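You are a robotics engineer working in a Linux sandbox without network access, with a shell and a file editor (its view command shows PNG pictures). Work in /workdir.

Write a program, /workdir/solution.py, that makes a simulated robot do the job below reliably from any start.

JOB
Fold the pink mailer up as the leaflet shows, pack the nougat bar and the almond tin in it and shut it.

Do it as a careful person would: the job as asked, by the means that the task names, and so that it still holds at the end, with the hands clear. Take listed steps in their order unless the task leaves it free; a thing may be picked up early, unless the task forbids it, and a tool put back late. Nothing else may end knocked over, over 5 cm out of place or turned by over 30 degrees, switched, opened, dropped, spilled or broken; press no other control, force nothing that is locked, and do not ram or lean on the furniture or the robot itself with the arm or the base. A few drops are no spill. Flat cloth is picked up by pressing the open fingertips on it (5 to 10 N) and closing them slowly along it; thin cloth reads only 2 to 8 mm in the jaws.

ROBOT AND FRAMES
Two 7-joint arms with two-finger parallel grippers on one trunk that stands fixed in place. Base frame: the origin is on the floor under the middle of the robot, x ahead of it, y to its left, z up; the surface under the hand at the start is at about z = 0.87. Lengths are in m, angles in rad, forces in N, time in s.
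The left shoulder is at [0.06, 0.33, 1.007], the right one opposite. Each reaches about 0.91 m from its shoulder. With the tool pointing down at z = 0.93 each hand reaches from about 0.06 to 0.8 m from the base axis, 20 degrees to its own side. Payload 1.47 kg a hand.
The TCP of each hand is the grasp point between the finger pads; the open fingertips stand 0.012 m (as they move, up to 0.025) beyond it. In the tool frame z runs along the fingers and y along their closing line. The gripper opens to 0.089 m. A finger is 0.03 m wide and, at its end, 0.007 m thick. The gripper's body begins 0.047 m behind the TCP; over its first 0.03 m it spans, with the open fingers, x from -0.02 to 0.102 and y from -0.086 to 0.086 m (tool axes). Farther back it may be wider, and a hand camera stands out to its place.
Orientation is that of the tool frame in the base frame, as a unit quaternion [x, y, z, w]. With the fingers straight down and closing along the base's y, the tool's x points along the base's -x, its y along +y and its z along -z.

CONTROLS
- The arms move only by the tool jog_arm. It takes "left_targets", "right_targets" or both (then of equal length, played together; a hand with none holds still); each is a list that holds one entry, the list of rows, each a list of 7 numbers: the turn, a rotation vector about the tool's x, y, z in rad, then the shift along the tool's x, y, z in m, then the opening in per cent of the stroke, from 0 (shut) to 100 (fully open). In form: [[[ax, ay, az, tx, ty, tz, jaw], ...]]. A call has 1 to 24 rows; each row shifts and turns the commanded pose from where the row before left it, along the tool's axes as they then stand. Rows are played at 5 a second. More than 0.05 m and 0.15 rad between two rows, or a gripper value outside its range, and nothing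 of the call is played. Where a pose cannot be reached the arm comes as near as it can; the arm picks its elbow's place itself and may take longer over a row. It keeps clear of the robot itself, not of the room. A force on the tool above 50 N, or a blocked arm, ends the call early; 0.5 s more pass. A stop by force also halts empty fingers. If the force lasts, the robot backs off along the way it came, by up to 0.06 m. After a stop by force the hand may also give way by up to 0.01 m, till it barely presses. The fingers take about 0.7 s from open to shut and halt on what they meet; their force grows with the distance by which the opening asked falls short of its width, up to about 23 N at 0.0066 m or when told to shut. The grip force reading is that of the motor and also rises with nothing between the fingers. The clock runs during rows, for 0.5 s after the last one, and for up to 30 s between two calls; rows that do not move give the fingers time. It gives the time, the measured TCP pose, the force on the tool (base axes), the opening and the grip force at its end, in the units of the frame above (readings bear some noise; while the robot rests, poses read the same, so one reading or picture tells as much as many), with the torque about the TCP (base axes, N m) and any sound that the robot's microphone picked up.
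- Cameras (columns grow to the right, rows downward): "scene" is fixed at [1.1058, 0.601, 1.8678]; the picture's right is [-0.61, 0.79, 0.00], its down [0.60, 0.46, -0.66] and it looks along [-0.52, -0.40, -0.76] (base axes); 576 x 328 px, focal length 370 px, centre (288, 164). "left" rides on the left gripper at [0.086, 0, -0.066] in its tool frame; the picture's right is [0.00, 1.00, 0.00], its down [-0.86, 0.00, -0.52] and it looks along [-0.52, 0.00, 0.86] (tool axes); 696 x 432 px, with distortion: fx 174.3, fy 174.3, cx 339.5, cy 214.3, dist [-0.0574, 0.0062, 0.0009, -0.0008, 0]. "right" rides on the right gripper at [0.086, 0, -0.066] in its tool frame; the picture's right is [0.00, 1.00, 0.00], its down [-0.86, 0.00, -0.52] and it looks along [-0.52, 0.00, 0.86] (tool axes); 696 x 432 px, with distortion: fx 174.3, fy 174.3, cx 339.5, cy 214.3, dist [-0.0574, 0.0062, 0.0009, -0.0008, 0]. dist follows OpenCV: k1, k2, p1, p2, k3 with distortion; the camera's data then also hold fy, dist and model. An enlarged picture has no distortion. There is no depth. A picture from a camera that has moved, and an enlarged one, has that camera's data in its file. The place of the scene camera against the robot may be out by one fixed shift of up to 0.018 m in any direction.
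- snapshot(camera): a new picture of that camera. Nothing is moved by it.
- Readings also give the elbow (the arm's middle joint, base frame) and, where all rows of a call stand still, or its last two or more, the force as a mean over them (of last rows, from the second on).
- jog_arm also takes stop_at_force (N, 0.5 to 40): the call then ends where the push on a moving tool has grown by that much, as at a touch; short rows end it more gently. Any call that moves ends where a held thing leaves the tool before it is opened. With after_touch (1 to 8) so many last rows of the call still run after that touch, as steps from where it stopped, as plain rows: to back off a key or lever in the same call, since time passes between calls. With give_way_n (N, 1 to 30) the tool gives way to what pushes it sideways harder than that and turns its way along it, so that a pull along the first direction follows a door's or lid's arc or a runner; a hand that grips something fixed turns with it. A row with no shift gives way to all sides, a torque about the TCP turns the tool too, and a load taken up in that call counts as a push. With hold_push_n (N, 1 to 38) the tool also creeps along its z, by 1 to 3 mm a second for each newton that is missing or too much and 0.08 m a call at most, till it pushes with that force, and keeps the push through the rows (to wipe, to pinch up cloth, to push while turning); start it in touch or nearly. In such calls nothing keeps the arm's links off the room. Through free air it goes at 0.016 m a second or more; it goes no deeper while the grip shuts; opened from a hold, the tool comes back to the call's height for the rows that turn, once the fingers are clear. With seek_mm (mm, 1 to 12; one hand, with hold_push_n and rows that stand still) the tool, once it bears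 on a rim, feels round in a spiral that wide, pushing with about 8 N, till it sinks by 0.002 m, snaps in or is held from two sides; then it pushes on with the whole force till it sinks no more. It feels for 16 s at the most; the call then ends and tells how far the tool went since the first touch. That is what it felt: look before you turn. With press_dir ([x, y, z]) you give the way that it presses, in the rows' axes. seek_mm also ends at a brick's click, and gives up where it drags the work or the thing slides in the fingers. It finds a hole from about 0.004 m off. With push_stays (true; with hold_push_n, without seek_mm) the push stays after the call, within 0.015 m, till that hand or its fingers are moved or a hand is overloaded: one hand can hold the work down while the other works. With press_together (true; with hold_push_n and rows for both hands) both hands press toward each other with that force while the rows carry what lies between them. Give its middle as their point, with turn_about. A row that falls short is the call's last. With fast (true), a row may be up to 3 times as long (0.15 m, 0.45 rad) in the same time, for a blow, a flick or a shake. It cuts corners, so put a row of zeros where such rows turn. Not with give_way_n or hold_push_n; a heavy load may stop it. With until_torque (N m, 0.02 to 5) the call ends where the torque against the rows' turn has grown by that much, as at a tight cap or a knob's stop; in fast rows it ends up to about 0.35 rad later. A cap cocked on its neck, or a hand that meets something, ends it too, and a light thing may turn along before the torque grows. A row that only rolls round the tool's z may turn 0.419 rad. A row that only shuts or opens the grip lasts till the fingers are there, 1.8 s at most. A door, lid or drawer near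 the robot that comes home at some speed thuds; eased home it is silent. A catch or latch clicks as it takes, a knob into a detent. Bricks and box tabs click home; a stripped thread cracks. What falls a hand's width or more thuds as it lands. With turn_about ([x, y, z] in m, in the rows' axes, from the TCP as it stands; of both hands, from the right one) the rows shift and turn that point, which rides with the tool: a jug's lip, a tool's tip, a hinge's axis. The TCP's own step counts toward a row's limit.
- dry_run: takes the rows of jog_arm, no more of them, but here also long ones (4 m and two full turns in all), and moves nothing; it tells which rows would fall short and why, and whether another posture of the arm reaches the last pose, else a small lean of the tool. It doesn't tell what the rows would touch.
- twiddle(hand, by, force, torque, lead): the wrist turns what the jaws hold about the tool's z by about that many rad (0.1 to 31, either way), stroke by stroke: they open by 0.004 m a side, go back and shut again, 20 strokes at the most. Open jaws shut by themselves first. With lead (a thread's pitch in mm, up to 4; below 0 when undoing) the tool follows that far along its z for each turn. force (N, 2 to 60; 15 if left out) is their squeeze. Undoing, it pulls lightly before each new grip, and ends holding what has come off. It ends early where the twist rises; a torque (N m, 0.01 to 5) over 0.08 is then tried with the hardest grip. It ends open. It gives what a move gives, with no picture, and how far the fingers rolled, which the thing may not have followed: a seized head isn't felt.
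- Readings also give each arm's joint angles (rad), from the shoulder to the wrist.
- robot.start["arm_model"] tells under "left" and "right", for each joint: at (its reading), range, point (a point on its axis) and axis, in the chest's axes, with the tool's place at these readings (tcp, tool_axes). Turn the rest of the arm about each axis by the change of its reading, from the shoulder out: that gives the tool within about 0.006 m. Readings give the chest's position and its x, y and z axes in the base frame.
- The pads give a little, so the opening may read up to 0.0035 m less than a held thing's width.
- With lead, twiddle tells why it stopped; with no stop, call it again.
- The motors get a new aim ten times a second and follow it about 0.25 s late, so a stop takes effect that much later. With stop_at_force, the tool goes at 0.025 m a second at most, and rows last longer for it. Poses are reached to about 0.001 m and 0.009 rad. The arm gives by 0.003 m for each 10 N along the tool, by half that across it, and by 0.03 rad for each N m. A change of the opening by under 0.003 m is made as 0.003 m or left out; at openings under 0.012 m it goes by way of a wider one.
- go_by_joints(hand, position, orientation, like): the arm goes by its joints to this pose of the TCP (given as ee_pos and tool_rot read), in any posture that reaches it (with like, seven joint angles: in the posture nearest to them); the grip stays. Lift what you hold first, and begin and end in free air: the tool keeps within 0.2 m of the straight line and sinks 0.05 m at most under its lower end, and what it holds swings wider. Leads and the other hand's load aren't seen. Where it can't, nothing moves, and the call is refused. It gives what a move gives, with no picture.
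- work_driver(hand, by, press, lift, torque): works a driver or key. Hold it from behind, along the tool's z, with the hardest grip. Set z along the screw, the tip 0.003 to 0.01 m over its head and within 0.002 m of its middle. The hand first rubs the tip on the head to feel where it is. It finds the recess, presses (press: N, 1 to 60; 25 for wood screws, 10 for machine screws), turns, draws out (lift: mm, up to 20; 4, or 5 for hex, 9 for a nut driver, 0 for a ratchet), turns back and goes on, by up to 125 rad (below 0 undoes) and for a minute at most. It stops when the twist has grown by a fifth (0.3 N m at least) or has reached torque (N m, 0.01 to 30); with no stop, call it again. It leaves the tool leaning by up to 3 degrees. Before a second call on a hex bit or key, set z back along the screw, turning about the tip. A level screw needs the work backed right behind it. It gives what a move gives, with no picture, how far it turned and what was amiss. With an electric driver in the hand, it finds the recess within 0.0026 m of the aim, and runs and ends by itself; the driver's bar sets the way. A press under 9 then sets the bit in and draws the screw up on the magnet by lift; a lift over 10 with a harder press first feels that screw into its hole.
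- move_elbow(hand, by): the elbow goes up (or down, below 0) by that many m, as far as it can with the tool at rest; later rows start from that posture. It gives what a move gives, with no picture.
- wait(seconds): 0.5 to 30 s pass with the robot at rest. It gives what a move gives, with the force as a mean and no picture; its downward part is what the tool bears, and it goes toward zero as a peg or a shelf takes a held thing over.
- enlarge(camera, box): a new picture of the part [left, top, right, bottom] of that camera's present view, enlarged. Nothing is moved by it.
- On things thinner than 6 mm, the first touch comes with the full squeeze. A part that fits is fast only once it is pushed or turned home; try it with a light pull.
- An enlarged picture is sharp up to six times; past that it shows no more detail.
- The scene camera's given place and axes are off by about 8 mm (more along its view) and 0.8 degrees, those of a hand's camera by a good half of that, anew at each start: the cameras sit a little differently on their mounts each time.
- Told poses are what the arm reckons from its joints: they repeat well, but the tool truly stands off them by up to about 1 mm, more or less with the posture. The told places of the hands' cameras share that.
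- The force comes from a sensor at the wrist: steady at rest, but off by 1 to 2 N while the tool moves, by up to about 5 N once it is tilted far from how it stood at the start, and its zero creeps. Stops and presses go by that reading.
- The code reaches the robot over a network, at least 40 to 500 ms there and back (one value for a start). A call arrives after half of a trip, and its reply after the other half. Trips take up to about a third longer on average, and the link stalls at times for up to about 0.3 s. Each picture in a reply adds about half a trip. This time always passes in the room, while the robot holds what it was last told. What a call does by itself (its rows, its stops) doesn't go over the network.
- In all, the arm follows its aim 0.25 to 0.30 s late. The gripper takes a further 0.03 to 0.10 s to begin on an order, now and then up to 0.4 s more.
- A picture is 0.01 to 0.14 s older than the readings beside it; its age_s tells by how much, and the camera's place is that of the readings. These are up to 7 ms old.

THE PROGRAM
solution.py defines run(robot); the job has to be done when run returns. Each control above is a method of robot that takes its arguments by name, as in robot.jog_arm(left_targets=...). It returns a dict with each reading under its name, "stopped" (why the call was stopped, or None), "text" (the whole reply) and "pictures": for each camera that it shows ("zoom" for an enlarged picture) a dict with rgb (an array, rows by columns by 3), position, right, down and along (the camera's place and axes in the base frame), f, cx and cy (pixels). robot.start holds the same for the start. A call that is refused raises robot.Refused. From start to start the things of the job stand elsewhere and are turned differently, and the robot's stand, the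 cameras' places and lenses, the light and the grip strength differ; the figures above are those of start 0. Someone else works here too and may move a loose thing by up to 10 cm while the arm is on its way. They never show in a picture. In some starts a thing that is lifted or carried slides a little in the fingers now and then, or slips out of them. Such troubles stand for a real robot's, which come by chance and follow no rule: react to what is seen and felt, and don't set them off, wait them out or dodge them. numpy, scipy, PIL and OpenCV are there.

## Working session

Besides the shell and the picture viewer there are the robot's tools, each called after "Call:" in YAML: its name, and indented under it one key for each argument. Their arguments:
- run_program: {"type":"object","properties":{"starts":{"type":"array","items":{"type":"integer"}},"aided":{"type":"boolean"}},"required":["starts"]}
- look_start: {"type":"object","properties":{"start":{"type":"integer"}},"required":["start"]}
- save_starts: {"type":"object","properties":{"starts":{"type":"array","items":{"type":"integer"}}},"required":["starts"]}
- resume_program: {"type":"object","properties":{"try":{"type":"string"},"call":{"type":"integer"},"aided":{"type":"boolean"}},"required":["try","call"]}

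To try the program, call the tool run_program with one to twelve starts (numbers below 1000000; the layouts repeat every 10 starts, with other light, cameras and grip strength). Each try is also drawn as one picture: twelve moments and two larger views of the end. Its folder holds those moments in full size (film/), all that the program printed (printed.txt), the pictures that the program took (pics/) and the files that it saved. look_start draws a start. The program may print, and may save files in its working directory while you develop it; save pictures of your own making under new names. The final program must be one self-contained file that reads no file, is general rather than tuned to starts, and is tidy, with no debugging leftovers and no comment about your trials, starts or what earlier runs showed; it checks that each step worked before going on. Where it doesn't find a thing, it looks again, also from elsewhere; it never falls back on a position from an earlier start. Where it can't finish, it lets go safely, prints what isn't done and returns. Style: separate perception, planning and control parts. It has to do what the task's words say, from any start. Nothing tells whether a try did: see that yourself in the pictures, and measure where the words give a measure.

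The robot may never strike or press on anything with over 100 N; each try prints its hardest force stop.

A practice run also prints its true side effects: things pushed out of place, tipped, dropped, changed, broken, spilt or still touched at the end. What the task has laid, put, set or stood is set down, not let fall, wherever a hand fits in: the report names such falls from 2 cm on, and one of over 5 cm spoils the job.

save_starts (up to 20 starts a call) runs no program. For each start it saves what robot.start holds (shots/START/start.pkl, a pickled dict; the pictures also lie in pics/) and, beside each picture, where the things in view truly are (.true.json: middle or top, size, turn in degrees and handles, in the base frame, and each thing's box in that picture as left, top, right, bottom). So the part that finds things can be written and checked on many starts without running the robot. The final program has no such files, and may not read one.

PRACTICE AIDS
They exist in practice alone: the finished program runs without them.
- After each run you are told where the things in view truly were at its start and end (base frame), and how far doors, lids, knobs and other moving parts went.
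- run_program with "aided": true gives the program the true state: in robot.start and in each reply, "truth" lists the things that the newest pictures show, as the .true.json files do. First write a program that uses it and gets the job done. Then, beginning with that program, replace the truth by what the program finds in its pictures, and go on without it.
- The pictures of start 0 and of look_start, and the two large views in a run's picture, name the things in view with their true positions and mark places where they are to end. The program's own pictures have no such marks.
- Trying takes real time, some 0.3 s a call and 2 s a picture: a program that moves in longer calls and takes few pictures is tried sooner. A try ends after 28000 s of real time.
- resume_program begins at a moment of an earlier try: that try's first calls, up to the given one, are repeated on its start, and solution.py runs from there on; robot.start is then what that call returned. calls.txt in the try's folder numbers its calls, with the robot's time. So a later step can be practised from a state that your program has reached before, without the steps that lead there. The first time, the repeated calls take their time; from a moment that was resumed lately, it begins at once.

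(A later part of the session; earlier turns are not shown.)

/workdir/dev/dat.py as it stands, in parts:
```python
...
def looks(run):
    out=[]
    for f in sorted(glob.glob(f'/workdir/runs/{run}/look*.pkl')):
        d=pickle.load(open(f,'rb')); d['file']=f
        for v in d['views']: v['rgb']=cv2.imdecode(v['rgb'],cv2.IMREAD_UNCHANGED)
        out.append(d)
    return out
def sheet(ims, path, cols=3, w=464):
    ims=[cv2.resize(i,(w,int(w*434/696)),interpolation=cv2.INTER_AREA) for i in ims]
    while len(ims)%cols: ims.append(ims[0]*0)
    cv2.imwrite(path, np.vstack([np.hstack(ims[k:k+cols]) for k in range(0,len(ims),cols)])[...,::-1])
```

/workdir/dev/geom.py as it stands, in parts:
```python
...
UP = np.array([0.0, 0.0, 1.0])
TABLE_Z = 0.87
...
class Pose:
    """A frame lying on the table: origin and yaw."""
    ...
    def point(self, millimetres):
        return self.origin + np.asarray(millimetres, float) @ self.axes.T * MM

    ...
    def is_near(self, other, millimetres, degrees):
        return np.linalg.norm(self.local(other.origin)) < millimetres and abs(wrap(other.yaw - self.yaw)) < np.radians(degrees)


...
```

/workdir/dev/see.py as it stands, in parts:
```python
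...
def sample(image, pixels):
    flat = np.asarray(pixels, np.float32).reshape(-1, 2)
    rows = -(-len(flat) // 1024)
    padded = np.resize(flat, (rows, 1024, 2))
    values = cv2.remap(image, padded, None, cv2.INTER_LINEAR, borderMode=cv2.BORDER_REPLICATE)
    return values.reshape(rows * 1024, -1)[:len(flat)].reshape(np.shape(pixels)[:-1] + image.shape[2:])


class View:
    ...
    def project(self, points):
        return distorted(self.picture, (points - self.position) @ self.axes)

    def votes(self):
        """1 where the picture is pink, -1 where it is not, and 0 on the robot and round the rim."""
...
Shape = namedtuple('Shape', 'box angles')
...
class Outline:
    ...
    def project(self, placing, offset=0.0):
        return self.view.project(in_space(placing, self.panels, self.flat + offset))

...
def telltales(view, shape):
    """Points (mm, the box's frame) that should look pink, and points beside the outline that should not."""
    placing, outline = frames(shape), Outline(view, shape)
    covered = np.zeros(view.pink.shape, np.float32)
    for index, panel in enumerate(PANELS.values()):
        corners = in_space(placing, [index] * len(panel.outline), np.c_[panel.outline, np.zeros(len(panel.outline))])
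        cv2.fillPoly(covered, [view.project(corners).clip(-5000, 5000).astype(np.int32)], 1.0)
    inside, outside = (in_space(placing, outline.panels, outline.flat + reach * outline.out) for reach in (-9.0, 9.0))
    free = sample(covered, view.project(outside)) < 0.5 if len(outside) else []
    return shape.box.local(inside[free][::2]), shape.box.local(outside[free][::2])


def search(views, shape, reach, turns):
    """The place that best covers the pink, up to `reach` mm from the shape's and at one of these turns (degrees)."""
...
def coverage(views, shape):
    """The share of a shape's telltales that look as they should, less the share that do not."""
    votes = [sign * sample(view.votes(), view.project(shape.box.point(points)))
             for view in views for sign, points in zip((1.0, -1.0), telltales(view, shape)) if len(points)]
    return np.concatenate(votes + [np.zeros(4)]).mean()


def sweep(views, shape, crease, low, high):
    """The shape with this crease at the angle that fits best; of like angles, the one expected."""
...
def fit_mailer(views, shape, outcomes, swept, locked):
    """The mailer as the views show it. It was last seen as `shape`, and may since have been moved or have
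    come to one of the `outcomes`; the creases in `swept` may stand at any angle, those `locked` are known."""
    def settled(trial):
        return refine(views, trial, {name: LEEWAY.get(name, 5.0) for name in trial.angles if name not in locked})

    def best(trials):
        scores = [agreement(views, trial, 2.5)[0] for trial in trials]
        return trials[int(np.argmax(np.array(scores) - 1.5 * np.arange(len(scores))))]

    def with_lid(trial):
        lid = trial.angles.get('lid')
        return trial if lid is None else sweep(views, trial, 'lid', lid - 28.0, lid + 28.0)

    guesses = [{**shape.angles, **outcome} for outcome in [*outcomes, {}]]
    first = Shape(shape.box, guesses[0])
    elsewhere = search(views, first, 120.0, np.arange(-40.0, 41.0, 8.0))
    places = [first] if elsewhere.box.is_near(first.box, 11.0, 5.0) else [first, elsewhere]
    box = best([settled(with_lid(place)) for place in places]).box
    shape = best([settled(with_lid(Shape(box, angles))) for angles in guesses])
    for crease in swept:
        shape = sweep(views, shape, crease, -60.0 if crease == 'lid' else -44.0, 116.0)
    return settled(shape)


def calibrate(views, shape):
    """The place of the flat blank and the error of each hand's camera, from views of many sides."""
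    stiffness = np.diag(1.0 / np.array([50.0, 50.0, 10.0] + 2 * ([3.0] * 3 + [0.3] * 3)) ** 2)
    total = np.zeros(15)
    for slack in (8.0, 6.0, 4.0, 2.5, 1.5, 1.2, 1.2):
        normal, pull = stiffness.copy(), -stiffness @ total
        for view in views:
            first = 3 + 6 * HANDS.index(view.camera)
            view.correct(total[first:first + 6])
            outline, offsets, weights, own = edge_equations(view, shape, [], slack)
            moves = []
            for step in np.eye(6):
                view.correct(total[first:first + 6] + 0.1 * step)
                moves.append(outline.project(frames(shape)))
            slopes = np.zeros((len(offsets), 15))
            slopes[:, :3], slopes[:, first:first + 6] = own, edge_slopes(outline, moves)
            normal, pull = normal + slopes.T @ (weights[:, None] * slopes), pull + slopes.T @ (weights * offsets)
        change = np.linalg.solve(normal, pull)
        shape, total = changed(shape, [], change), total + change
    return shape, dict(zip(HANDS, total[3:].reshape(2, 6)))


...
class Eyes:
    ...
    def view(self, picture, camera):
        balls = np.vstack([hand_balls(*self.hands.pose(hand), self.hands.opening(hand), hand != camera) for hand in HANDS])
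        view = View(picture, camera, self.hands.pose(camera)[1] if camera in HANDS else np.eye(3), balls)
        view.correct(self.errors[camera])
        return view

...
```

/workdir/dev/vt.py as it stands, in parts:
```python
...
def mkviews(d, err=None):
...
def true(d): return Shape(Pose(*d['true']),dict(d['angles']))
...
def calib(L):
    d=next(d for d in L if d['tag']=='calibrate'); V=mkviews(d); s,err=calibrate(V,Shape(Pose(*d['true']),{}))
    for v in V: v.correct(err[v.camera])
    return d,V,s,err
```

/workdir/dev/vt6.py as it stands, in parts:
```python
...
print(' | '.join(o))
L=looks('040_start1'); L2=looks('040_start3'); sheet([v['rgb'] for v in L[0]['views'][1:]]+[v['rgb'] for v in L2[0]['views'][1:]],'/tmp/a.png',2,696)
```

```bash
cd /workdir/dev; cat vt.py vt7.py dat.py; ls /workdir; ls /workdir/tries 2>/dev/null | tail -8
```

```text
"""offline vision tests"""
import sys, time, numpy as np, cv2
exec(open('geom.py').read()); exec(open('see.py').read()); exec(open('plan.py').read())
from dat import *
np.set_printoptions(precision=1,suppress=True,linewidth=200)
def abbr(n): return n if ' ' not in n else ''.join(w[0] for w in n.split()).upper()
def mkviews(d, err=None):
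    out=[]
    for k,v in enumerate(d['views']):
        c=v['camera']
        if c=='scene': out.append(View(v,c,np.eye(3),np.vstack([hand_balls(*d['hands'][h],True) for h in HANDS]))); continue
        if d['tag']=='calibrate':
            p,tool=d['hands'][c][:2] if k%3==0 else viewpoint(c,Pose(*d['prior']).point(DRAG_MIDDLE),(-75.,75.)[k%3-1])[:2]
            o=[h for h in HANDS if h!=c][0]
            out.append(View(v,c,tool,np.vstack([hand_balls(p,tool,0.,False),hand_balls(*d['hands'][o],True)]))); continue
        else: tool=d['hands'][c][1]
        balls=np.vstack([hand_balls(*d['hands'][h],h!=c) for h in HANDS])
        out.append(View(v,c,tool if tool is not None else np.eye(3),balls))
        if err: out[-1].correct(err[c])
    return out
def draw(view, shape, slack=1.5):
    im=np.ascontiguousarray(view.picture['rgb']).copy(); o=Outline(view,shape); off,cl=o.match(slack)
    for p,c in zip(o.pixels,cl): cv2.circle(im,tuple(int(x*8) for x in p),16,(0,255,0) if c>.4 else (255,255,0) if c>.15 else (0,80,255),-1,cv2.LINE_AA,3)
    return im
def true(d): return Shape(Pose(*d['true']),dict(d['angles']))
def perr(s,d): t=Pose(*d['true']); return np.r_[t.local(s.box.origin)[:2],np.degrees(wrap(s.box.yaw-t.yaw))]

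RUNS=['040_start0','040_start3','040_start4','040_start8']
def calib(L):
    d=next(d for d in L if d['tag']=='calibrate'); V=mkviews(d); s,err=calibrate(V,Shape(Pose(*d['true']),{}))
    for v in V: v.correct(err[v.camera])
    return d,V,s,err
exec(open('vt.py').read())
rng=np.random.default_rng(int(sys.argv[1]) if len(sys.argv)>1 else 0)
def eo(w,a): return {f'{s} {w} ear':a for s in SIDES}
def ro(s,a,b,c): return {s+' outer':a,s+' top':b,s+' inner':c}
def ears(s): n=[f'{s} {w} ear' for w in ('front','back')]; return [{'back':83.,**dict.fromkeys(n,92.)}],n
O={10:([{'front':15.}],['front']),11:([{'front':86.,**eo('front',-11.)}],['front']),14:([{'back':88.,'lid':-33.,**eo('back',-34.)},{'back':30.,'lid':-5.},{'tuck':0.}],['back']),
   16:ears('right'),19:ears('left'),20:([ro('left',90.,90.,90.),ro('left',52.,52.,66.)],[]),23:([ro('right',90.,90.,90.),ro('right',52.,52.,66.)],[]),24:([{'right wing':89.}],['right wing']),27:([{'left wing':89.}],['left wing']),
   40:([{'lid':-33.,'tuck':67.}],['tuck']),41:([{'lid':91.,'tuck':89.},{'lid':85.,'tuck':70.},{'lid':40.,'tuck':72.}],[])}
for r in RUNS:
    L=looks(r); d,V,s,err=calib(L); ang={}; locked=set()
    V=mkviews(L[0])[1:]; t=time.time(); s=search(V,Shape(Pose(.55,-.03,TABLE_Z,0),{}),240.,np.arange(0,360,8.)); print(r,'survey',perr(s,L[0]),f'{time.time()-t:.1f}s',coverage(V,s))
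    for i,d in enumerate(L):
        if d['tag']!='look' or (r=='040_start4' and i>23) or 3<i<9: continue
        V=mkviews(d,err); t=true(d); far=rng.random()<.5
        g=changed(Shape(t.box,ang),[],rng.uniform(-1,1,3)*([70,70,25] if far else [4,4,1.5]))
        if i==13: g.angles['tuck']=19.
        t0=time.time(); s=fit_mailer(V,g,*O.get(i,([],[])),locked); ang=s.angles; t0=time.time()-t0
        for j,side in ((20,'left'),(23,'right')):
            if i==j and r+side!='040_start4right': print('   roll',[round(ang.get(k,0)) for k in ro(side,0,0,0)]); ang.update({n:a for n,a in TRAY.items() if side in n or n in WALLS}); locked|={n for n in TRAY if side in n or n in WALLS}
        print(i,'F' if far else ' ',''.join(v.camera[0] for v in V),perr(s,d),f'cov {coverage(V,s):.2f}/{coverage(V,g):.2f} {t0:.1f}s',' '.join(f'{abbr(k)}:{ang.get(k,0)-a:.0f}' for k,a in t.angles.items() if abs(ang.get(k,0)-a)>4.5))
import pickle, glob, cv2, numpy as np
def looks(run):
    out=[]
    for f in sorted(glob.glob(f'/workdir/runs/{run}/look*.pkl')):
        d=pickle.load(open(f,'rb')); d['file']=f
        for v in d['views']: v['rgb']=cv2.imdecode(v['rgb'],cv2.IMREAD_UNCHANGED)
        out.append(d)
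    return out
def sheet(ims, path, cols=3, w=464):
    ims=[cv2.resize(i,(w,int(w*434/696)),interpolation=cv2.INTER_AREA) for i in ims]
    while len(ims)%cols: ims.append(ims[0]*0)
    cv2.imwrite(path, np.vstack([np.hstack(ims[k:k+cols]) for k in range(0,len(ims),cols)])[...,::-1])
__pycache__
dev
pics
runs
shots
solution.py
start0
```

```bash
cd /workdir/dev; sed -i 's/point(DRAG_MIDDLE)/point(30*LIDWARD)/' vt.py; time python3 vt7.py 0
```

```text
040_start0 survey [2.6 3.1 2.9] 1.5s 0.7170122315157328
3   lr [-0.1  0.6  0.3] cov 0.96/0.89 0.3s 
9   l [ 0.3 -0.5 -0.1] cov 0.97/0.95 0.1s 
10   l [ 0.2 -0.3 -0.2] cov 0.93/0.82 0.5s 
11   lr [ 0.   0.2 -0.1] cov 0.86/0.76 1.0s 
12   r [ 0.4  0.8 -0.1] cov 0.95/0.95 0.1s 
13 F r [-0.2  0.8 -0.1] cov 0.95/0.07 0.2s 
14   lr [ 0.4 -0.1  0.1] cov 0.74/0.44 2.1s tuck:8
15   r [ 0.4  1.2 -0.1] cov 0.82/0.55 0.4s 
16 F r [-1.1  1.  -0.1] cov 0.81/0.20 1.4s 
17 F lr [ 0.7 -0.5 -0. ] cov 0.90/0.03 1.2s 
18   r [-0.  -0.5 -0.2] cov 0.85/0.79 0.4s 
19 F r [0.6 2.5 0.7] cov 0.85/0.02 1.5s RBE:13 front:5 back:5 lid:-5
   roll [54, 52, 66]
20 F r [ 26.6 -29.  -21.6] cov 0.15/0.01 1.0s RBE:13 lid:-10
21   lr [-0.1  0.  -0.1] cov 0.78/0.59 0.8s 
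22 F r [-0.2  0.1  0.1] cov 0.83/0.14 0.6s 
   roll [90, 93, 94]
23 F r [-0.1 -0.1  0.3] cov 0.61/0.08 1.0s 
24 F r [-0.3  0.4  0.5] cov 0.54/0.13 1.2s 
25 F lr [ 0.2 -1.2 -0.3] cov 0.67/0.11 1.3s 
26 F r [-34.    8.3  -9.5] cov 0.31/-0.03 0.6s lid:18
27   r [-1.2 -0.6 -0.7] cov 0.49/0.23 1.1s 
28   lr [-0.6 -0.2 -0.5] cov 0.69/0.70 0.9s 
33 F lr [-0.7 -0.4 -0.5] cov 0.69/0.02 1.3s 
38 F lr [-0.7 -0.4 -0.6] cov 0.67/0.02 1.3s 
39 F r [ 24.3 -14.   63.1] cov 0.16/-0.04 0.6s lid:-22
40 F r [-36.9  -0.2  -0.5] cov 0.25/-0.05 1.2s tuck:-49 lid:20
41 F lr [ 0.2 -0.9 -0.2] cov 0.87/0.12 2.4s RW:-5 tuck:-18
040_start3 survey [-11.5  -3.4  -4. ] 1.4s 0.4954840745244273
3 F lr [-1.4 -1.7 -0.5] cov 0.95/0.11 0.4s 
9 F l [-0.6  0.6 -0.2] cov 0.97/0.15 0.2s 
10   l [ 0.2  1.1 -0.3] cov 0.90/0.78 0.5s 
11   lr [-0.9  1.1  0. ] cov 0.84/0.62 1.1s 
12 F r [-1.2  1.7  0.1] cov 0.95/0.05 0.2s 
13 F r [-1.3  1.6 -0.2] cov 0.93/-0.00 0.2s 
14 F lr [-1.   1.1 -0. ] cov 0.71/0.05 2.4s tuck:7
15   r [-1.4  1.6  0.1] cov 0.80/0.55 0.4s 
16   r [-2.2  1.9 -0. ] cov 0.80/0.42 1.3s RBE:-5 RFE:-5
040_start4 survey [-2.6 -1.9 -2.2] 1.4s 0.8861734253933301
3   lr [-0.9  0.6 -0. ] cov 0.97/0.96 0.3s 
9 F l [-0.1  1.1 -0.2] cov 0.97/0.01 0.2s 
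10 F l [ 0.4  1.  -0. ] cov 0.96/0.02 0.6s 
11 F lr [-0.4  0.8  0.2] cov 0.87/0.20 1.2s 
12   r [-0.9  1.2 -0.1] cov 0.94/0.82 0.2s 
13 F r [-1.1  1.4 -0. ] cov 0.92/0.10 0.2s 
14   lr [-0.2  1.3 -0.1] cov 0.74/0.48 2.1s tuck:7
15   r [-0.3  1.3  0.4] cov 0.81/0.56 0.4s 
16 F r [-2.1  1.4  0. ] cov 0.82/-0.01 1.5s 
17   lr [-0.8 -0.2 -0.1] cov 0.90/0.86 0.9s 
18   r [-0.9 -0.5 -0.1] cov 0.85/0.80 0.4s 
19   r [-1.3 -0.3  0. ] cov 0.85/0.63 1.3s 
   roll [89, 93, 94]
20   r [-0.4  0.1 -0.3] cov 0.70/0.13 1.0s 
21   lr [0.8 0.7 0.1] cov 0.78/0.61 0.9s 
22 F r [0.  0.8 0.3] cov 0.82/-0.00 0.6s 
23 F r [-2.7  0.2  0.6] cov 0.68/-0.04 1.0s RO:-7
040_start8 survey [-3.4 -6.1  0.6] 1.5s 0.8041454992969247
3   lr [-0.1 -0.4 -0. ] cov 0.97/0.91 0.3s 
9 F l [-0.3 -0.2  0.1] cov 0.97/0.03 0.2s 
10 F l [-0.3  0.1 -0.2] cov 0.87/0.04 0.6s 
11   lr [-0.7  1.2  0.1] cov 0.87/0.74 1.1s 
12   r [-0.6  1.8  0.2] cov 0.94/0.88 0.2s 
13   r [-0.6  1.2  0.2] cov 0.94/0.90 0.2s 
14   lr [-0.8  0.3  0.3] cov 0.72/0.49 2.1s tuck:7
15   r [-0.2  0.9  0.2] cov 0.81/0.63 0.4s 
16 F r [-1.3  1.3 -0.1] cov 0.82/0.01 1.5s 
17 F lr [-0.1 -0.8  0. ] cov 0.89/-0.00 1.3s 
18   r [-1.4 -0.   0.2] cov 0.85/0.75 0.4s 
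19 F r [-1.4  6.2  1.9] cov 0.80/0.07 1.5s lid:-6 back:7 LBE:5 RBE:10 front:7
   roll [89, 93, 94]
20   r [-0.4 -0.2  0.2] cov 0.61/0.16 1.0s 
21   lr [0.  0.6 0.3] cov 0.80/0.67 0.8s 
22   r [-0.3  0.4  0.5] cov 0.83/0.77 0.4s 
   roll [89, 93, 95]
23 F r [-0.5 -0.2  0.8] cov 0.62/0.09 1.0s 
24 F r [  1.3 -77.   15.3] cov -0.01/0.00 1.1s lid:18 RW:-87
real	1m10.206s
user	1m9.520s
sys	0m0.538s
```

```bash
cd /workdir/dev; cat > vt8.py <<'EOF'
exec(open('vt.py').read())
L=looks('040_start0'); d,V,s,err=calib(L); ims=[]
for i in (20,23,24,27,28,39):
    d=L[i]; V=mkviews(d,err); t=true(d); v=V[-1]
    im=np.ascontiguousarray(v.picture['rgb']).copy(); votes=v.votes()
    for sign,pts in zip((1,-1),telltales(v,t)):
        px=v.project(t.box.point(pts)); vv=sign*sample(votes,px)
        for p,x in zip(px,vv): cv2.circle(im,tuple(int(a) for a in p),4,(0,255,0) if x>.3 else (255,0,0) if x<-.3 else (255,255,0),-1 if sign>0 else 1)
    cv2.putText(im,f'{i} {coverage([v],t):.2f}',(5,25),0,.8,(255,255,0),2); ims.append(im)
sheet(ims,'/tmp/a.png',3,600)
EOF
python3 vt8.py
```

```text
(no output)
```

View /tmp/a.png

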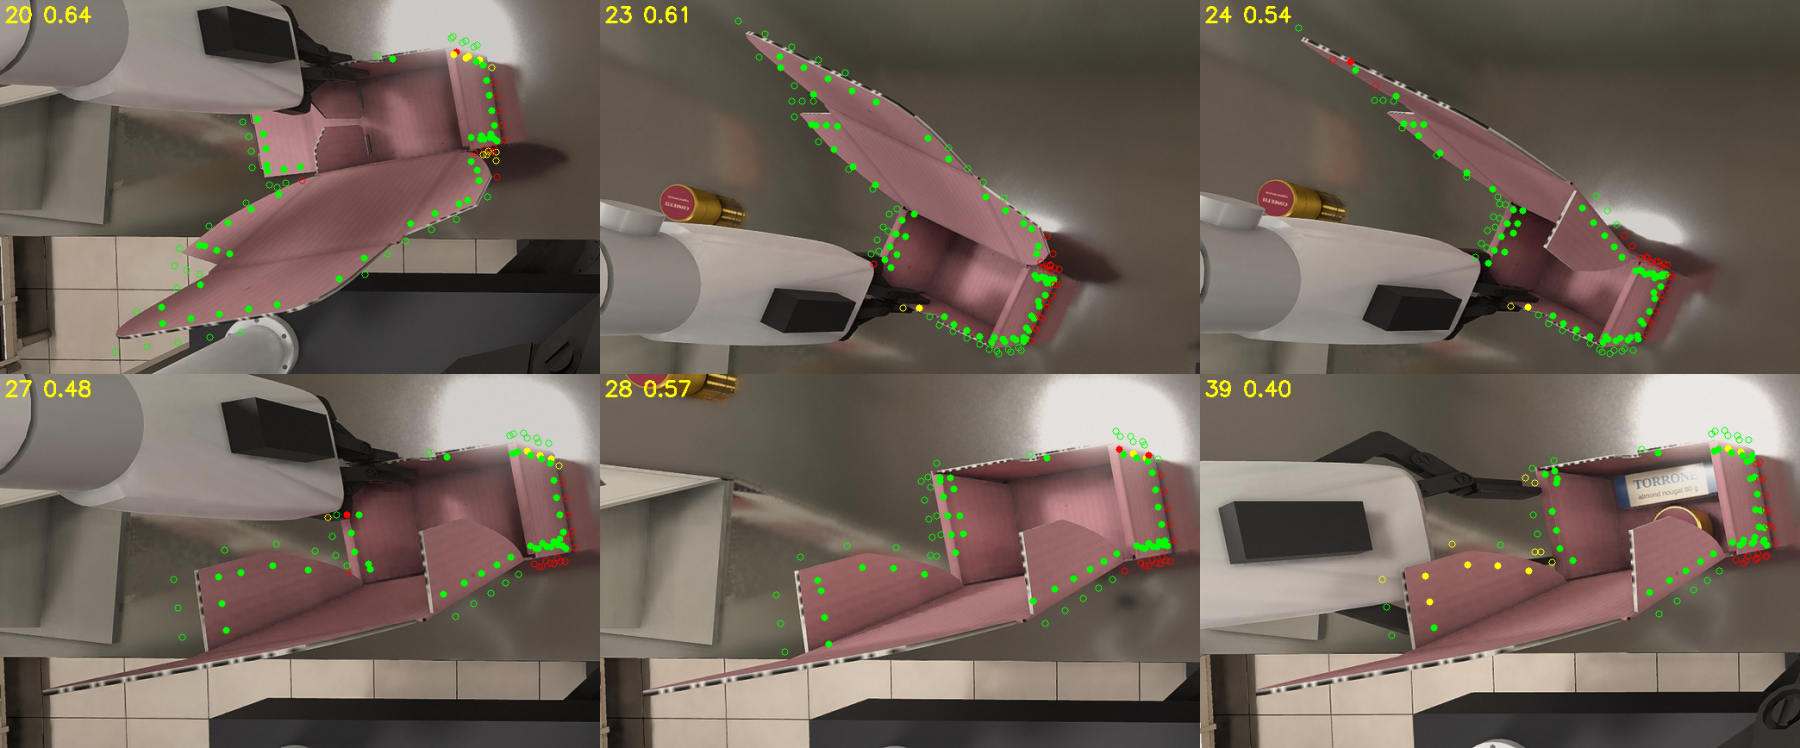

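```bash
cd /workdir/dev; python3 - <<'EOF'
s=open('see.py').read()
old='''    """Points (mm, the box's frame) that should look pink, and points beside the outline that should not."""
'''
new='''    """Points (mm, the box's frame) that should look pink, and points beside the outline that should not:
    there the view has neither a panel nor its mirror image in the table."""
'''
assert old in s; s=s.replace(old,new)
old='''        cv2.fillPoly(covered, [view.project(corners).clip(-5000, 5000).astype(np.int32)], 1.0)
'''
new='''        for image in (corners, corners - 2.0 * (corners - TABLE_Z) * UP):
            cv2.fillPoly(covered, [view.project(image).clip(-5000, 5000).astype(np.int32)], 1.0)
'''
assert old in s; s=s.replace(old,new)
old='''    return np.concatenate(votes + [np.zeros(4)]).mean()
'''
new='''    return sum(part.sum() for part in votes) / (8.0 + sum(np.count_nonzero(part) for part in votes))
'''
assert old in s; s=s.replace(old,new)
open('see.py','w').write(s)
EOF
(python3 vt7.py 0 > /tmp/o0.txt &  python3 vt7.py 1 > /tmp/o1.txt; wait); cut -c1-110 /tmp/o0.txt | awk 'NR<30 || /^(19|2[0-9]|040)/'; echo; awk '/^(19|2[0-9]|3[0-9]|4[0-9]|040|   roll)/' /tmp/o1.txt | cut -c1-110
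```

```text
040_start0 survey [2.6 3.1 2.9] 1.6s 0.7076395072189032
3   lr [-0.1  0.6  0.3] cov 0.94/0.88 0.3s 
9   l [ 0.3 -0.5 -0.1] cov 0.94/0.92 0.1s 
10   l [ 0.2 -0.3 -0.2] cov 0.92/0.80 0.5s 
11   lr [ 0.   0.2 -0.1] cov 0.92/0.83 1.1s 
12   r [ 0.4  0.8 -0.1] cov 0.93/0.92 0.2s 
13 F r [-0.2  0.8 -0.1] cov 0.94/0.06 0.2s 
14   lr [ 0.4 -0.1  0.1] cov 0.93/0.48 2.2s tuck:8
15   r [ 0.4  1.2 -0.1] cov 0.89/0.56 0.5s 
16 F r [-1.1  1.  -0.1] cov 0.91/0.26 1.4s 
17 F lr [ 0.7 -0.5 -0. ] cov 0.94/0.02 1.2s 
18   r [-0.  -0.5 -0.2] cov 0.88/0.86 0.4s 
19 F r [0.6 2.5 0.7] cov 0.89/0.01 1.5s RBE:13 front:5 back:5 lid:-5
   roll [54, 52, 66]
20 F r [ 26.6 -29.  -21.6] cov 0.25/0.02 1.0s RBE:13 lid:-10
21   lr [-0.1  0.  -0.1] cov 0.92/0.72 0.8s 
22 F r [-0.2  0.1  0.1] cov 0.92/0.13 0.6s 
   roll [90, 93, 94]
23 F r [-0.1 -0.1  0.3] cov 0.89/0.09 0.9s 
24 F r [-0.3  0.4  0.4] cov 0.83/0.15 1.1s 
25 F lr [ 0.2 -1.2 -0.3] cov 0.90/0.05 1.2s 
26 F r [ 8.1 -1.4 -0.3] cov 0.76/-0.03 0.6s RW:6
27   r [-1.2 -0.6 -0.7] cov 0.71/0.46 0.9s 
28   lr [-0.6 -0.2 -0.5] cov 0.90/0.88 0.9s 
33 F lr [-0.7 -0.4 -0.5] cov 0.89/0.04 1.2s 
38 F lr [-0.7 -0.4 -0.6] cov 0.87/0.05 1.2s 
39 F r [ 9.1 -0.5 -1.2] cov 0.75/0.00 0.6s RW:12
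40 F r [-36.9  -0.2  -0.5] cov 0.12/-0.05 1.2s RW:12 tuck:-49 lid:24
41 F lr [ 0.2 -0.9 -0.2] cov 0.95/0.09 2.4s RW:11 tuck:-18
040_start3 survey [-11.5  -3.4  -4. ] 1.4s 0.4890907041488155
040_start4 survey [-2.6 -1.9 -2.2] 1.5s 0.8772820820377822
19   r [-1.3 -0.3  0. ] cov 0.92/0.68 1.3s 
20   r [-0.4  0.1 -0.3] cov 0.88/0.14 1.0s 
21   lr [0.8 0.7 0.1] cov 0.91/0.68 0.9s 
22 F r [0.  0.8 0.3] cov 0.91/-0.00 0.6s 
23 F r [-2.7  0.2  0.6] cov 0.89/-0.09 1.0s RO:-7
040_start8 survey [-3.4 -6.1  0.6] 1.6s 0.7937693934286795
19 F r [-1.4  6.2  1.9] cov 0.82/0.04 1.5s lid:-6 back:7 LBE:5 RBE:10 front:7
20   r [-0.4 -0.2  0.2] cov 0.80/0.16 1.0s 
21   lr [0.  0.6 0.3] cov 0.95/0.79 0.8s 
22   r [-0.3  0.4  0.5] cov 0.92/0.82 0.4s 
23 F r [-0.5 -0.2  0.8] cov 0.90/0.10 1.0s 
24 F r [ 72.8 -24.7 -18.3] cov 0.16/0.00 1.2s lid:-6 RW:-51

040_start0 survey [2.6 3.1 2.9] 1.5s 0.7076395072189032
19   r [-0.5  0.1 -0.1] cov 0.89/0.50 1.3s 
   roll [52, 52, 66]
20 F r [ 14.3 -34.3  10.2] cov 0.05/0.20 1.0s lid:22
21 F lr [-0.1  0.  -0.1] cov 0.92/0.20 1.2s 
22   r [-0.2  0.1  0.1] cov 0.92/0.91 0.4s 
   roll [52, 50, 64]
23 F r [-10.    0.4  -0.2] cov 0.75/-0.04 1.0s tuck:5
24   r [-0.3  0.4  0.5] cov 0.87/0.41 0.9s tuck:5
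25   lr [ 0.2 -1.2 -0.3] cov 0.90/0.75 0.9s 
26   r [-0.4 -1.3 -0.3] cov 0.76/0.70 0.4s 
27   r [-1.2 -0.6 -0.7] cov 0.71/0.37 1.2s 
28   lr [-0.6 -0.2 -0.5] cov 0.90/0.87 0.9s 
33   lr [-0.7 -0.4 -0.5] cov 0.89/0.83 0.9s 
38 F lr [ 0.5  0.4 -1.9] cov 0.89/0.13 1.2s 
39 F r [-0.7 -0.3 -0.7] cov 0.76/-0.07 0.6s 
40 F r [-1.2 -0.8  0.2] cov 0.82/0.18 1.2s 
41   lr [ 0.2 -0.9 -0.2] cov 0.95/0.69 2.1s tuck:-18
040_start3 survey [-11.5  -3.4  -4. ] 1.5s 0.4890907041488155
040_start4 survey [-2.6 -1.9 -2.2] 1.4s 0.8772820820377822
19 F r [-1.3 -0.3  0. ] cov 0.92/-0.08 1.3s 
   roll [92, 90, 90]
20   r [ 5.8 -1.2  0.1] cov 0.71/0.21 1.0s RFE:9
21 F lr [0.6 0.6 0.1] cov 0.90/0.01 1.2s 
22 F r [0.  0.8 0.3] cov 0.91/0.11 0.6s 
23   r [-2.7  0.2  0.6] cov 0.89/0.59 0.9s RO:-7
040_start8 survey [-3.4 -6.1  0.6] 1.5s 0.7937693934286795
19   r [-1.4  0.1 -0. ] cov 0.89/0.47 1.5s 
   roll [86, 90, 90]
20 F r [  3.2 -35.1  -3.1] cov 0.11/0.00 1.0s tuck:5
21 F lr [0.  0.1 0.3] cov 0.94/-0.00 1.1s 
22 F r [-0.3  0.4  0.5] cov 0.92/0.16 0.6s 
   roll [89, 93, 95]
23   r [-0.5 -0.2  0.8] cov 0.90/0.60 0.8s 
24   r [0.7 0.1 0.8] cov 0.84/0.44 1.0s 
```

```bash
cd /workdir/dev; python3 - <<'EOF'
s=open('see.py').read()
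old=s[s.index("    guesses = [{**shape.angles"):s.index("def calibrate(")]
new='''    guesses = [{**shape.angles, **outcome} for outcome in [*outcomes, {}]]
    first = Shape(shape.box, guesses[0])
    elsewhere = search(views, first, 120.0, np.arange(-40.0, 41.0, 8.0))
    places = [first] if elsewhere.box.is_near(first.box, 11.0, 5.0) else [first, elsewhere]
    box = best([settled(with_lid(place)) for place in places]).box
    beside = [Pose(*box.point([x, 0.0, 0.0]), box.yaw) for x in (0.0, -8.0, 8.0)]
    box = best([settled(with_lid(Shape(place, guesses[0]))) for place in beside]).box
    shape = best([settled(with_lid(Shape(box, angles))) for angles in guesses])
    for crease in swept:
        shape = sweep(views, shape, crease, -44.0, 116.0)
    return settled(shape)


'''
s=s.replace(old,new)
open('see.py','w').write(s)
EOF
(python3 vt7.py 0 > /tmp/o0.txt &  python3 vt7.py 1 > /tmp/o1.txt; wait); awk '/^(19|2[0-9]|3[0-9]|4[0-9]|040|   roll)/' /tmp/o0.txt | cut -c1-90 > /tmp/p0; awk '/^(19|2[0-9]|3[0-9]|4[0-9]|040|   roll)/' /tmp/o1.txt | cut -c1-90 >/tmp/p1; paste /tmp/p0 /tmp/p1 | column -t -s$'\t'
```

```text
bash: column: command not found
```

```bash
pr -m -t -w 150 /tmp/p0 /tmp/p1
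```

```text
040_start0 survey [2.6 3.1 2.9] 1.6s 0.7076395072189032			   040_start0 survey [2.6 3.1 2.9] 1.5s 0.7076395072189032
19 F r [-0.4  0.1 -0.2] cov 0.89/0.01 2.0s				   19	r [-0.5	 0.1 -0.1] cov 0.89/0.50 1.9s
   roll [51, 52, 66]							      roll [87, 90, 90]
20 F r [ 11.5 -31.3 -19.9] cov 0.17/0.02 1.6s lid:-6			   20 F r [ 11.4 -26.3	 7.3] cov 0.08/0.20 1.6s lid:18
21   lr [-0.1  0.  -0.1] cov 0.92/0.75 1.9s				   21 F lr [-0.1  0.  -0.1] cov 0.92/0.15 2.3s
22 F r [-0.2  0.1  0.1] cov 0.92/0.13 1.1s				   22	r [-0.2	 0.1  0.1] cov 0.92/0.91 1.0s
   roll [90, 93, 94]							      roll [90, 93, 94]
23 F r [-0.1 -0.1  0.3] cov 0.89/0.09 1.5s				   23 F r [-0.1 -0.1  0.3] cov 0.89/-0.04 1.5s
24 F r [-0.3  0.4  0.5] cov 0.83/0.15 1.6s				   24	r [-0.3	 0.4  0.5] cov 0.83/0.41 1.5s
25 F lr [ 0.2 -1.2 -0.3] cov 0.90/0.05 2.2s				   25	lr [ 0.2 -1.2 -0.3] cov 0.90/0.75 2.0s
26 F r [-0.4 -1.3 -0.3] cov 0.76/-0.03 1.1s				   26	r [-0.4 -1.3 -0.3] cov 0.76/0.70 1.0s
27   r [-1.2 -0.6 -0.7] cov 0.71/0.35 1.6s				   27	r [-1.2 -0.6 -0.7] cov 0.71/0.37 1.7s
28   lr [-0.6 -0.2 -0.5] cov 0.90/0.89 1.9s				   28	lr [-0.6 -0.2 -0.5] cov 0.90/0.87 2.0s
33 F lr [-0.7 -0.4 -0.5] cov 0.89/0.04 2.3s				   33	lr [-0.7 -0.4 -0.5] cov 0.89/0.83 2.0s
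38 F lr [-0.7 -0.4 -0.6] cov 0.87/0.05 2.4s				   38 F lr [-0.7 -0.4 -0.6] cov 0.87/0.13 2.4s
39 F r [-0.6 -0.4 -0.7] cov 0.76/0.00 1.1s				   39 F r [-0.6 -0.4 -0.7] cov 0.76/-0.07 1.1s
40 F r [-6.4 -0.4 -0.1] cov 0.69/-0.07 1.6s RW:-5			   40 F r [-1.2 -0.8  0.2] cov 0.82/0.13 1.6s
41 F lr [ 0.2 -0.9 -0.2] cov 0.95/0.09 3.6s RW:-13 tuck:-18		   41	lr [ 0.2 -0.9 -0.2] cov 0.95/0.69 3.2s tuck:-18
040_start3 survey [-11.5  -3.4	-4. ] 1.5s 0.4890907041488155		   040_start3 survey [-11.5  -3.4  -4. ] 1.5s 0.4890907041488155
040_start4 survey [-2.6 -1.9 -2.2] 1.6s 0.8772820820377822		   040_start4 survey [-2.6 -1.9 -2.2] 1.6s 0.8772820820377822
19   r [-1.2 -0.3  0. ] cov 0.92/0.68 1.8s				   19 F r [-0.9 -0.3  0. ] cov 0.89/-0.08 2.0s
   roll [89, 93, 94]							      roll [89, 93, 94]
20   r [-0.4  0.1 -0.3] cov 0.88/0.14 1.5s				   20	r [-0.4	 0.1 -0.3] cov 0.88/0.20 1.4s
21   lr [0.8 0.8 0.1] cov 0.91/0.68 1.8s				   21 F lr [0.7 0.8 0.1] cov 0.91/0.00 2.2s
22 F r [0.  0.8 0.3] cov 0.91/-0.00 1.1s				   22 F r [0.  0.8 0.3] cov 0.91/0.09 1.1s
23 F r [-2.7  0.2  0.6] cov 0.89/-0.09 1.5s RO:-7			   23	r [-2.7	 0.2  0.6] cov 0.89/0.59 1.3s RO:-7
040_start8 survey [-3.4 -6.1  0.6] 1.4s 0.7937693934286795		   040_start8 survey [-3.4 -6.1	 0.6] 1.5s 0.7937693934286795
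19 F r [-0.7  1.7  0.5] cov 0.90/0.04 2.1s RBE:14 front:6		   19	r [-1.4	 0.1 -0. ] cov 0.89/0.47 2.0s
   roll [89, 93, 94]							      roll [87, 94, 95]
20   r [-0.3 -0.5  0.2] cov 0.82/0.14 1.5s RBE:5			   20 F r [  2.1 -20.	-0.6] cov 0.14/0.00 1.5s lid:10
21   lr [0.  0.7 0.3] cov 0.95/0.75 1.8s				   21 F lr [0.	0.7 0.3] cov 0.95/0.01 2.3s
22   r [-0.3  0.4  0.5] cov 0.92/0.82 0.9s				   22 F r [-0.3	 0.4  0.5] cov 0.92/0.16 1.2s
   roll [89, 93, 95]							      roll [89, 93, 95]
23 F r [-0.5 -0.2  0.8] cov 0.90/0.10 1.5s				   23	r [-0.5 -0.2  0.8] cov 0.90/0.60 1.3s
24 F r [ 83.5 -26.5 -16.9] cov 0.19/0.00 1.7s lid:7 RW:-91		   24	r [0.7 0.1 0.8] cov 0.84/0.44 1.5s
```

```bash
cd /workdir/dev; awk '/def pick/,/def pin/' job_040.py; awk '/def work/,0' job_040.py; grep -n "look2[4-9]\|look3\|look4" ../runs/040_start0/log.txt | cut -c1-220; ls ../runs | tail -8
```

```text
    def pick(self, item):
        hand = item.hand
        spot = self.find(item)
        self.hands.move(hand, self.placed([grip_stance(item.width + 26.0, 100.0)], spot), dwell=2)
        self.hands.take_bearings(hand)
        spot = self.find(item, spot)
        self.hands.move(hand, self.placed([grip_stance(item.width + 26.0, height) for height in (60.0, 0.0)], spot), speed=0.1)
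        self.hands.move(hand, self.placed([grip_stance(item.width + gap) for gap in (8.0, -4.0)], spot), dwell=3); self.note(hand, 'grip')

    def set_down(self, item, spot):
        held = grip_stance(item.width)[:2] + (None,)
        self.hands.move(item.hand, self.placed([moved(held, 8.0 * UP)], spot), speed=0.08, carrying=True)
        self.hands.move(item.hand, self.placed([moved(held, 0.5 * UP)], spot), speed=0.02, dwell=1, carrying=True); self.note(item.hand, 'set')
        self.hands.move(item.hand, self.placed([grip_stance(item.width + 8.0, 0.5)], spot), dwell=3)
        self.hands.move(item.hand, self.placed([grip_stance(item.width + 8.0, 75.0)], spot), speed=0.08)

    def park_bar(self):
        self.pick(BAR)
        over = self.placed([grip_stance(BAR.width, 20.0)[:2] + (None,)], BAR_PARKING)
        self.hands.move('right', [self.hands.shifted('right', 20.0 * UP)] + over, speed=0.15, dwell=1, carrying=True)
        self.set_down(BAR, BAR_PARKING)
        self.withdraw('right')

    def put_in(self, item, y, camera):
        self.pick(item)
        spot = Pose(*self.box.point([0.0, y, CARD]), self.box.yaw + np.radians(camera))
        over = self.placed([grip_stance(item.width, 85.0)[:2] + (None,)], spot)[0]
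        path = [self.hands.shifted(item.hand, 100.0 * UP), moved(over, self.box.axes @ (15.0 * UP - 70.0 * LIDWARD) * MM), over]
        self.hands.move(item.hand, path, speed=0.15, dwell=1, carrying=True)
        self.hands.take_bearings(item.hand)
        self.keep('over ' + item.name, [self.eyes.photograph(item.hand, self.box.point([[-110.0, -80.0, 0.0], [110.0, 80.0, 0.0], [110.0, -80.0, 100.0], [-110.0, 80.0, 100.0]]))])
        self.set_down(item, spot)

    def pack_bar(self):
        self.put_in(BAR, BAR_SET_Y, 180.0)
        wide, narrow = BAR_SET_Y + BAR.width / 2.0 + 8.0, BAR_Y + BAR.width / 2.0
        self.move('right', [drawing_stance(wide, 70.0)], dwell=2)
        self.move('right', [drawing_stance(wide)], speed=0.06)
        self.move('right', [drawing_stance(y) for y in steps(wide, narrow, 4.0)], dwell=2); self.note('right', 'drawn')
        self.move('right', [drawing_stance(narrow + 6.0)], dwell=1)
        self.move('right', [drawing_stance(narrow + 6.0, 90.0)], speed=0.08)
        self.keep('bar in', [self.eyes.photograph('right', outline_points(self.box, {**self.angles, 'lid': 90.0, 'tuck': 90.0}))])
        self.withdraw('right')
        self.look('lid')

    def pack_tin(self):
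        self.put_in(TIN, TIN_Y, -90.0)
        self.keep('tin in', [self.eyes.photograph('left', outline_points(self.box, {**self.angles, 'lid': 90.0, 'tuck': 90.0}))])
        self.withdraw('left')
        self.look('lid')

    # --- the lid

    def pin(self):
    def work(self):
        self.get_ready()
        self.survey()
        self.park_bar()
        self.look()
        self.slide_blank(WALL_STATION)
        self.calibrate()
        self.say('== front'); self.raise_front_wall()
        self.say('== back'); self.raise_back_wall()
        self.say('== ears r'); self.fold_ears('right')
        self.say('== ears l'); self.fold_ears('left')
        self.right_back_wall('left')
        self.say('== roll l'); self.roll_side('left')
        self.say('== roll r'); self.present('right'); self.roll_side('right')
        self.say('== wing r'); self.fold_wing('right')
        self.say('== wing l'); self.present('left'); self.fold_wing('left')
        self.drop_handle(); self.withdraw('left'); self.look('lid')
        self.say('== pack'); self.pack_bar(); self.pack_tin(); self.items()
        self.say('== shut'); self.shut()
5:#21 look4  [603.4  62.3] 165.1
120:#243 look24 back=89 front=90 LBE=90 LFE=90 LI=88 LO=90 LT=91 lid=-34 RBE=90 RFE=90 RI=88 RO=90 RT=92 tuck=18 [528.6 -50. ] -115.1
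124:#254 look25 back=89 front=90 LBE=90 LFE=90 LI=88 LO=90 LT=91 lid=-25 RBE=90 RFE=90 RI=88 RO=90 RT=91 RW=89 tuck=18 [528.6 -50. ] -115.1
127:#261 look26 back=89 front=90 LBE=90 LFE=90 LI=88 LO=90 LT=91 lid=-23 RBE=90 RFE=90 RI=88 RO=90 RT=91 RW=89 tuck=18 [480. -70.] 100.4
129:#265 look27 back=89 front=90 LBE=90 LFE=90 LI=88 LO=90 LT=91 lid=-23 RBE=90 RFE=90 RI=88 RO=90 RT=91 RW=89 tuck=18 [479.8 -70. ] 100.3
132:#274 look28 back=89 front=90 LBE=90 LFE=90 LI=88 LO=90 LT=91 LW=91 lid=-15 RBE=90 RFE=90 RI=88 RO=90 RT=91 RW=87 tuck=18 [479.9 -70. ] 100.2
133:#279 look29 back=89 front=90 LBE=90 LFE=90 LI=88 LO=90 LT=91 LW=91 lid=-15 RBE=90 RFE=90 RI=88 RO=90 RT=91 RW=87 tuck=18 [480. -70.] 100.4
140:#301 look34 back=89 front=90 LBE=90 LFE=90 LI=88 LO=90 LT=91 LW=91 lid=-14 RBE=90 RFE=90 RI=88 RO=90 RT=91 RW=87 tuck=18 [480. -70.] 100.4
145:#316 look39 back=89 front=90 LBE=90 LFE=90 LI=88 LO=90 LT=91 LW=87 lid=-15 RBE=90 RFE=90 RI=88 RO=90 RT=91 RW=86 tuck=18 [476. -71.] 99.8
150:#320 look40 back=89 front=90 LBE=90 LFE=90 LI=88 LO=90 LT=91 LW=87 lid=-15 RBE=91 RFE=91 RI=88 RO=90 RT=91 RW=86 tuck=18 [476.7 -72.3] 99.7
154:#330 look41 back=90 front=90 LBE=90 LFE=90 LI=88 LO=90 LT=91 LW=87 lid=-32 RBE=91 RFE=91 RI=88 RO=90 RT=91 RW=86 tuck=67 [477.  -73.1] 99.1
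163:#348 look42 back=91 front=89 LBE=90 LFE=90 LI=88 LO=90 LT=91 LW=89 lid=91 RBE=90 RFE=90 RI=88 RO=90 RT=91 RW=89 tuck=88 [477.3 -74. ] 99.5
038_start7
039_start2
040_start0
040_start1
040_start3
040_start4
040_start6
040_start8
```

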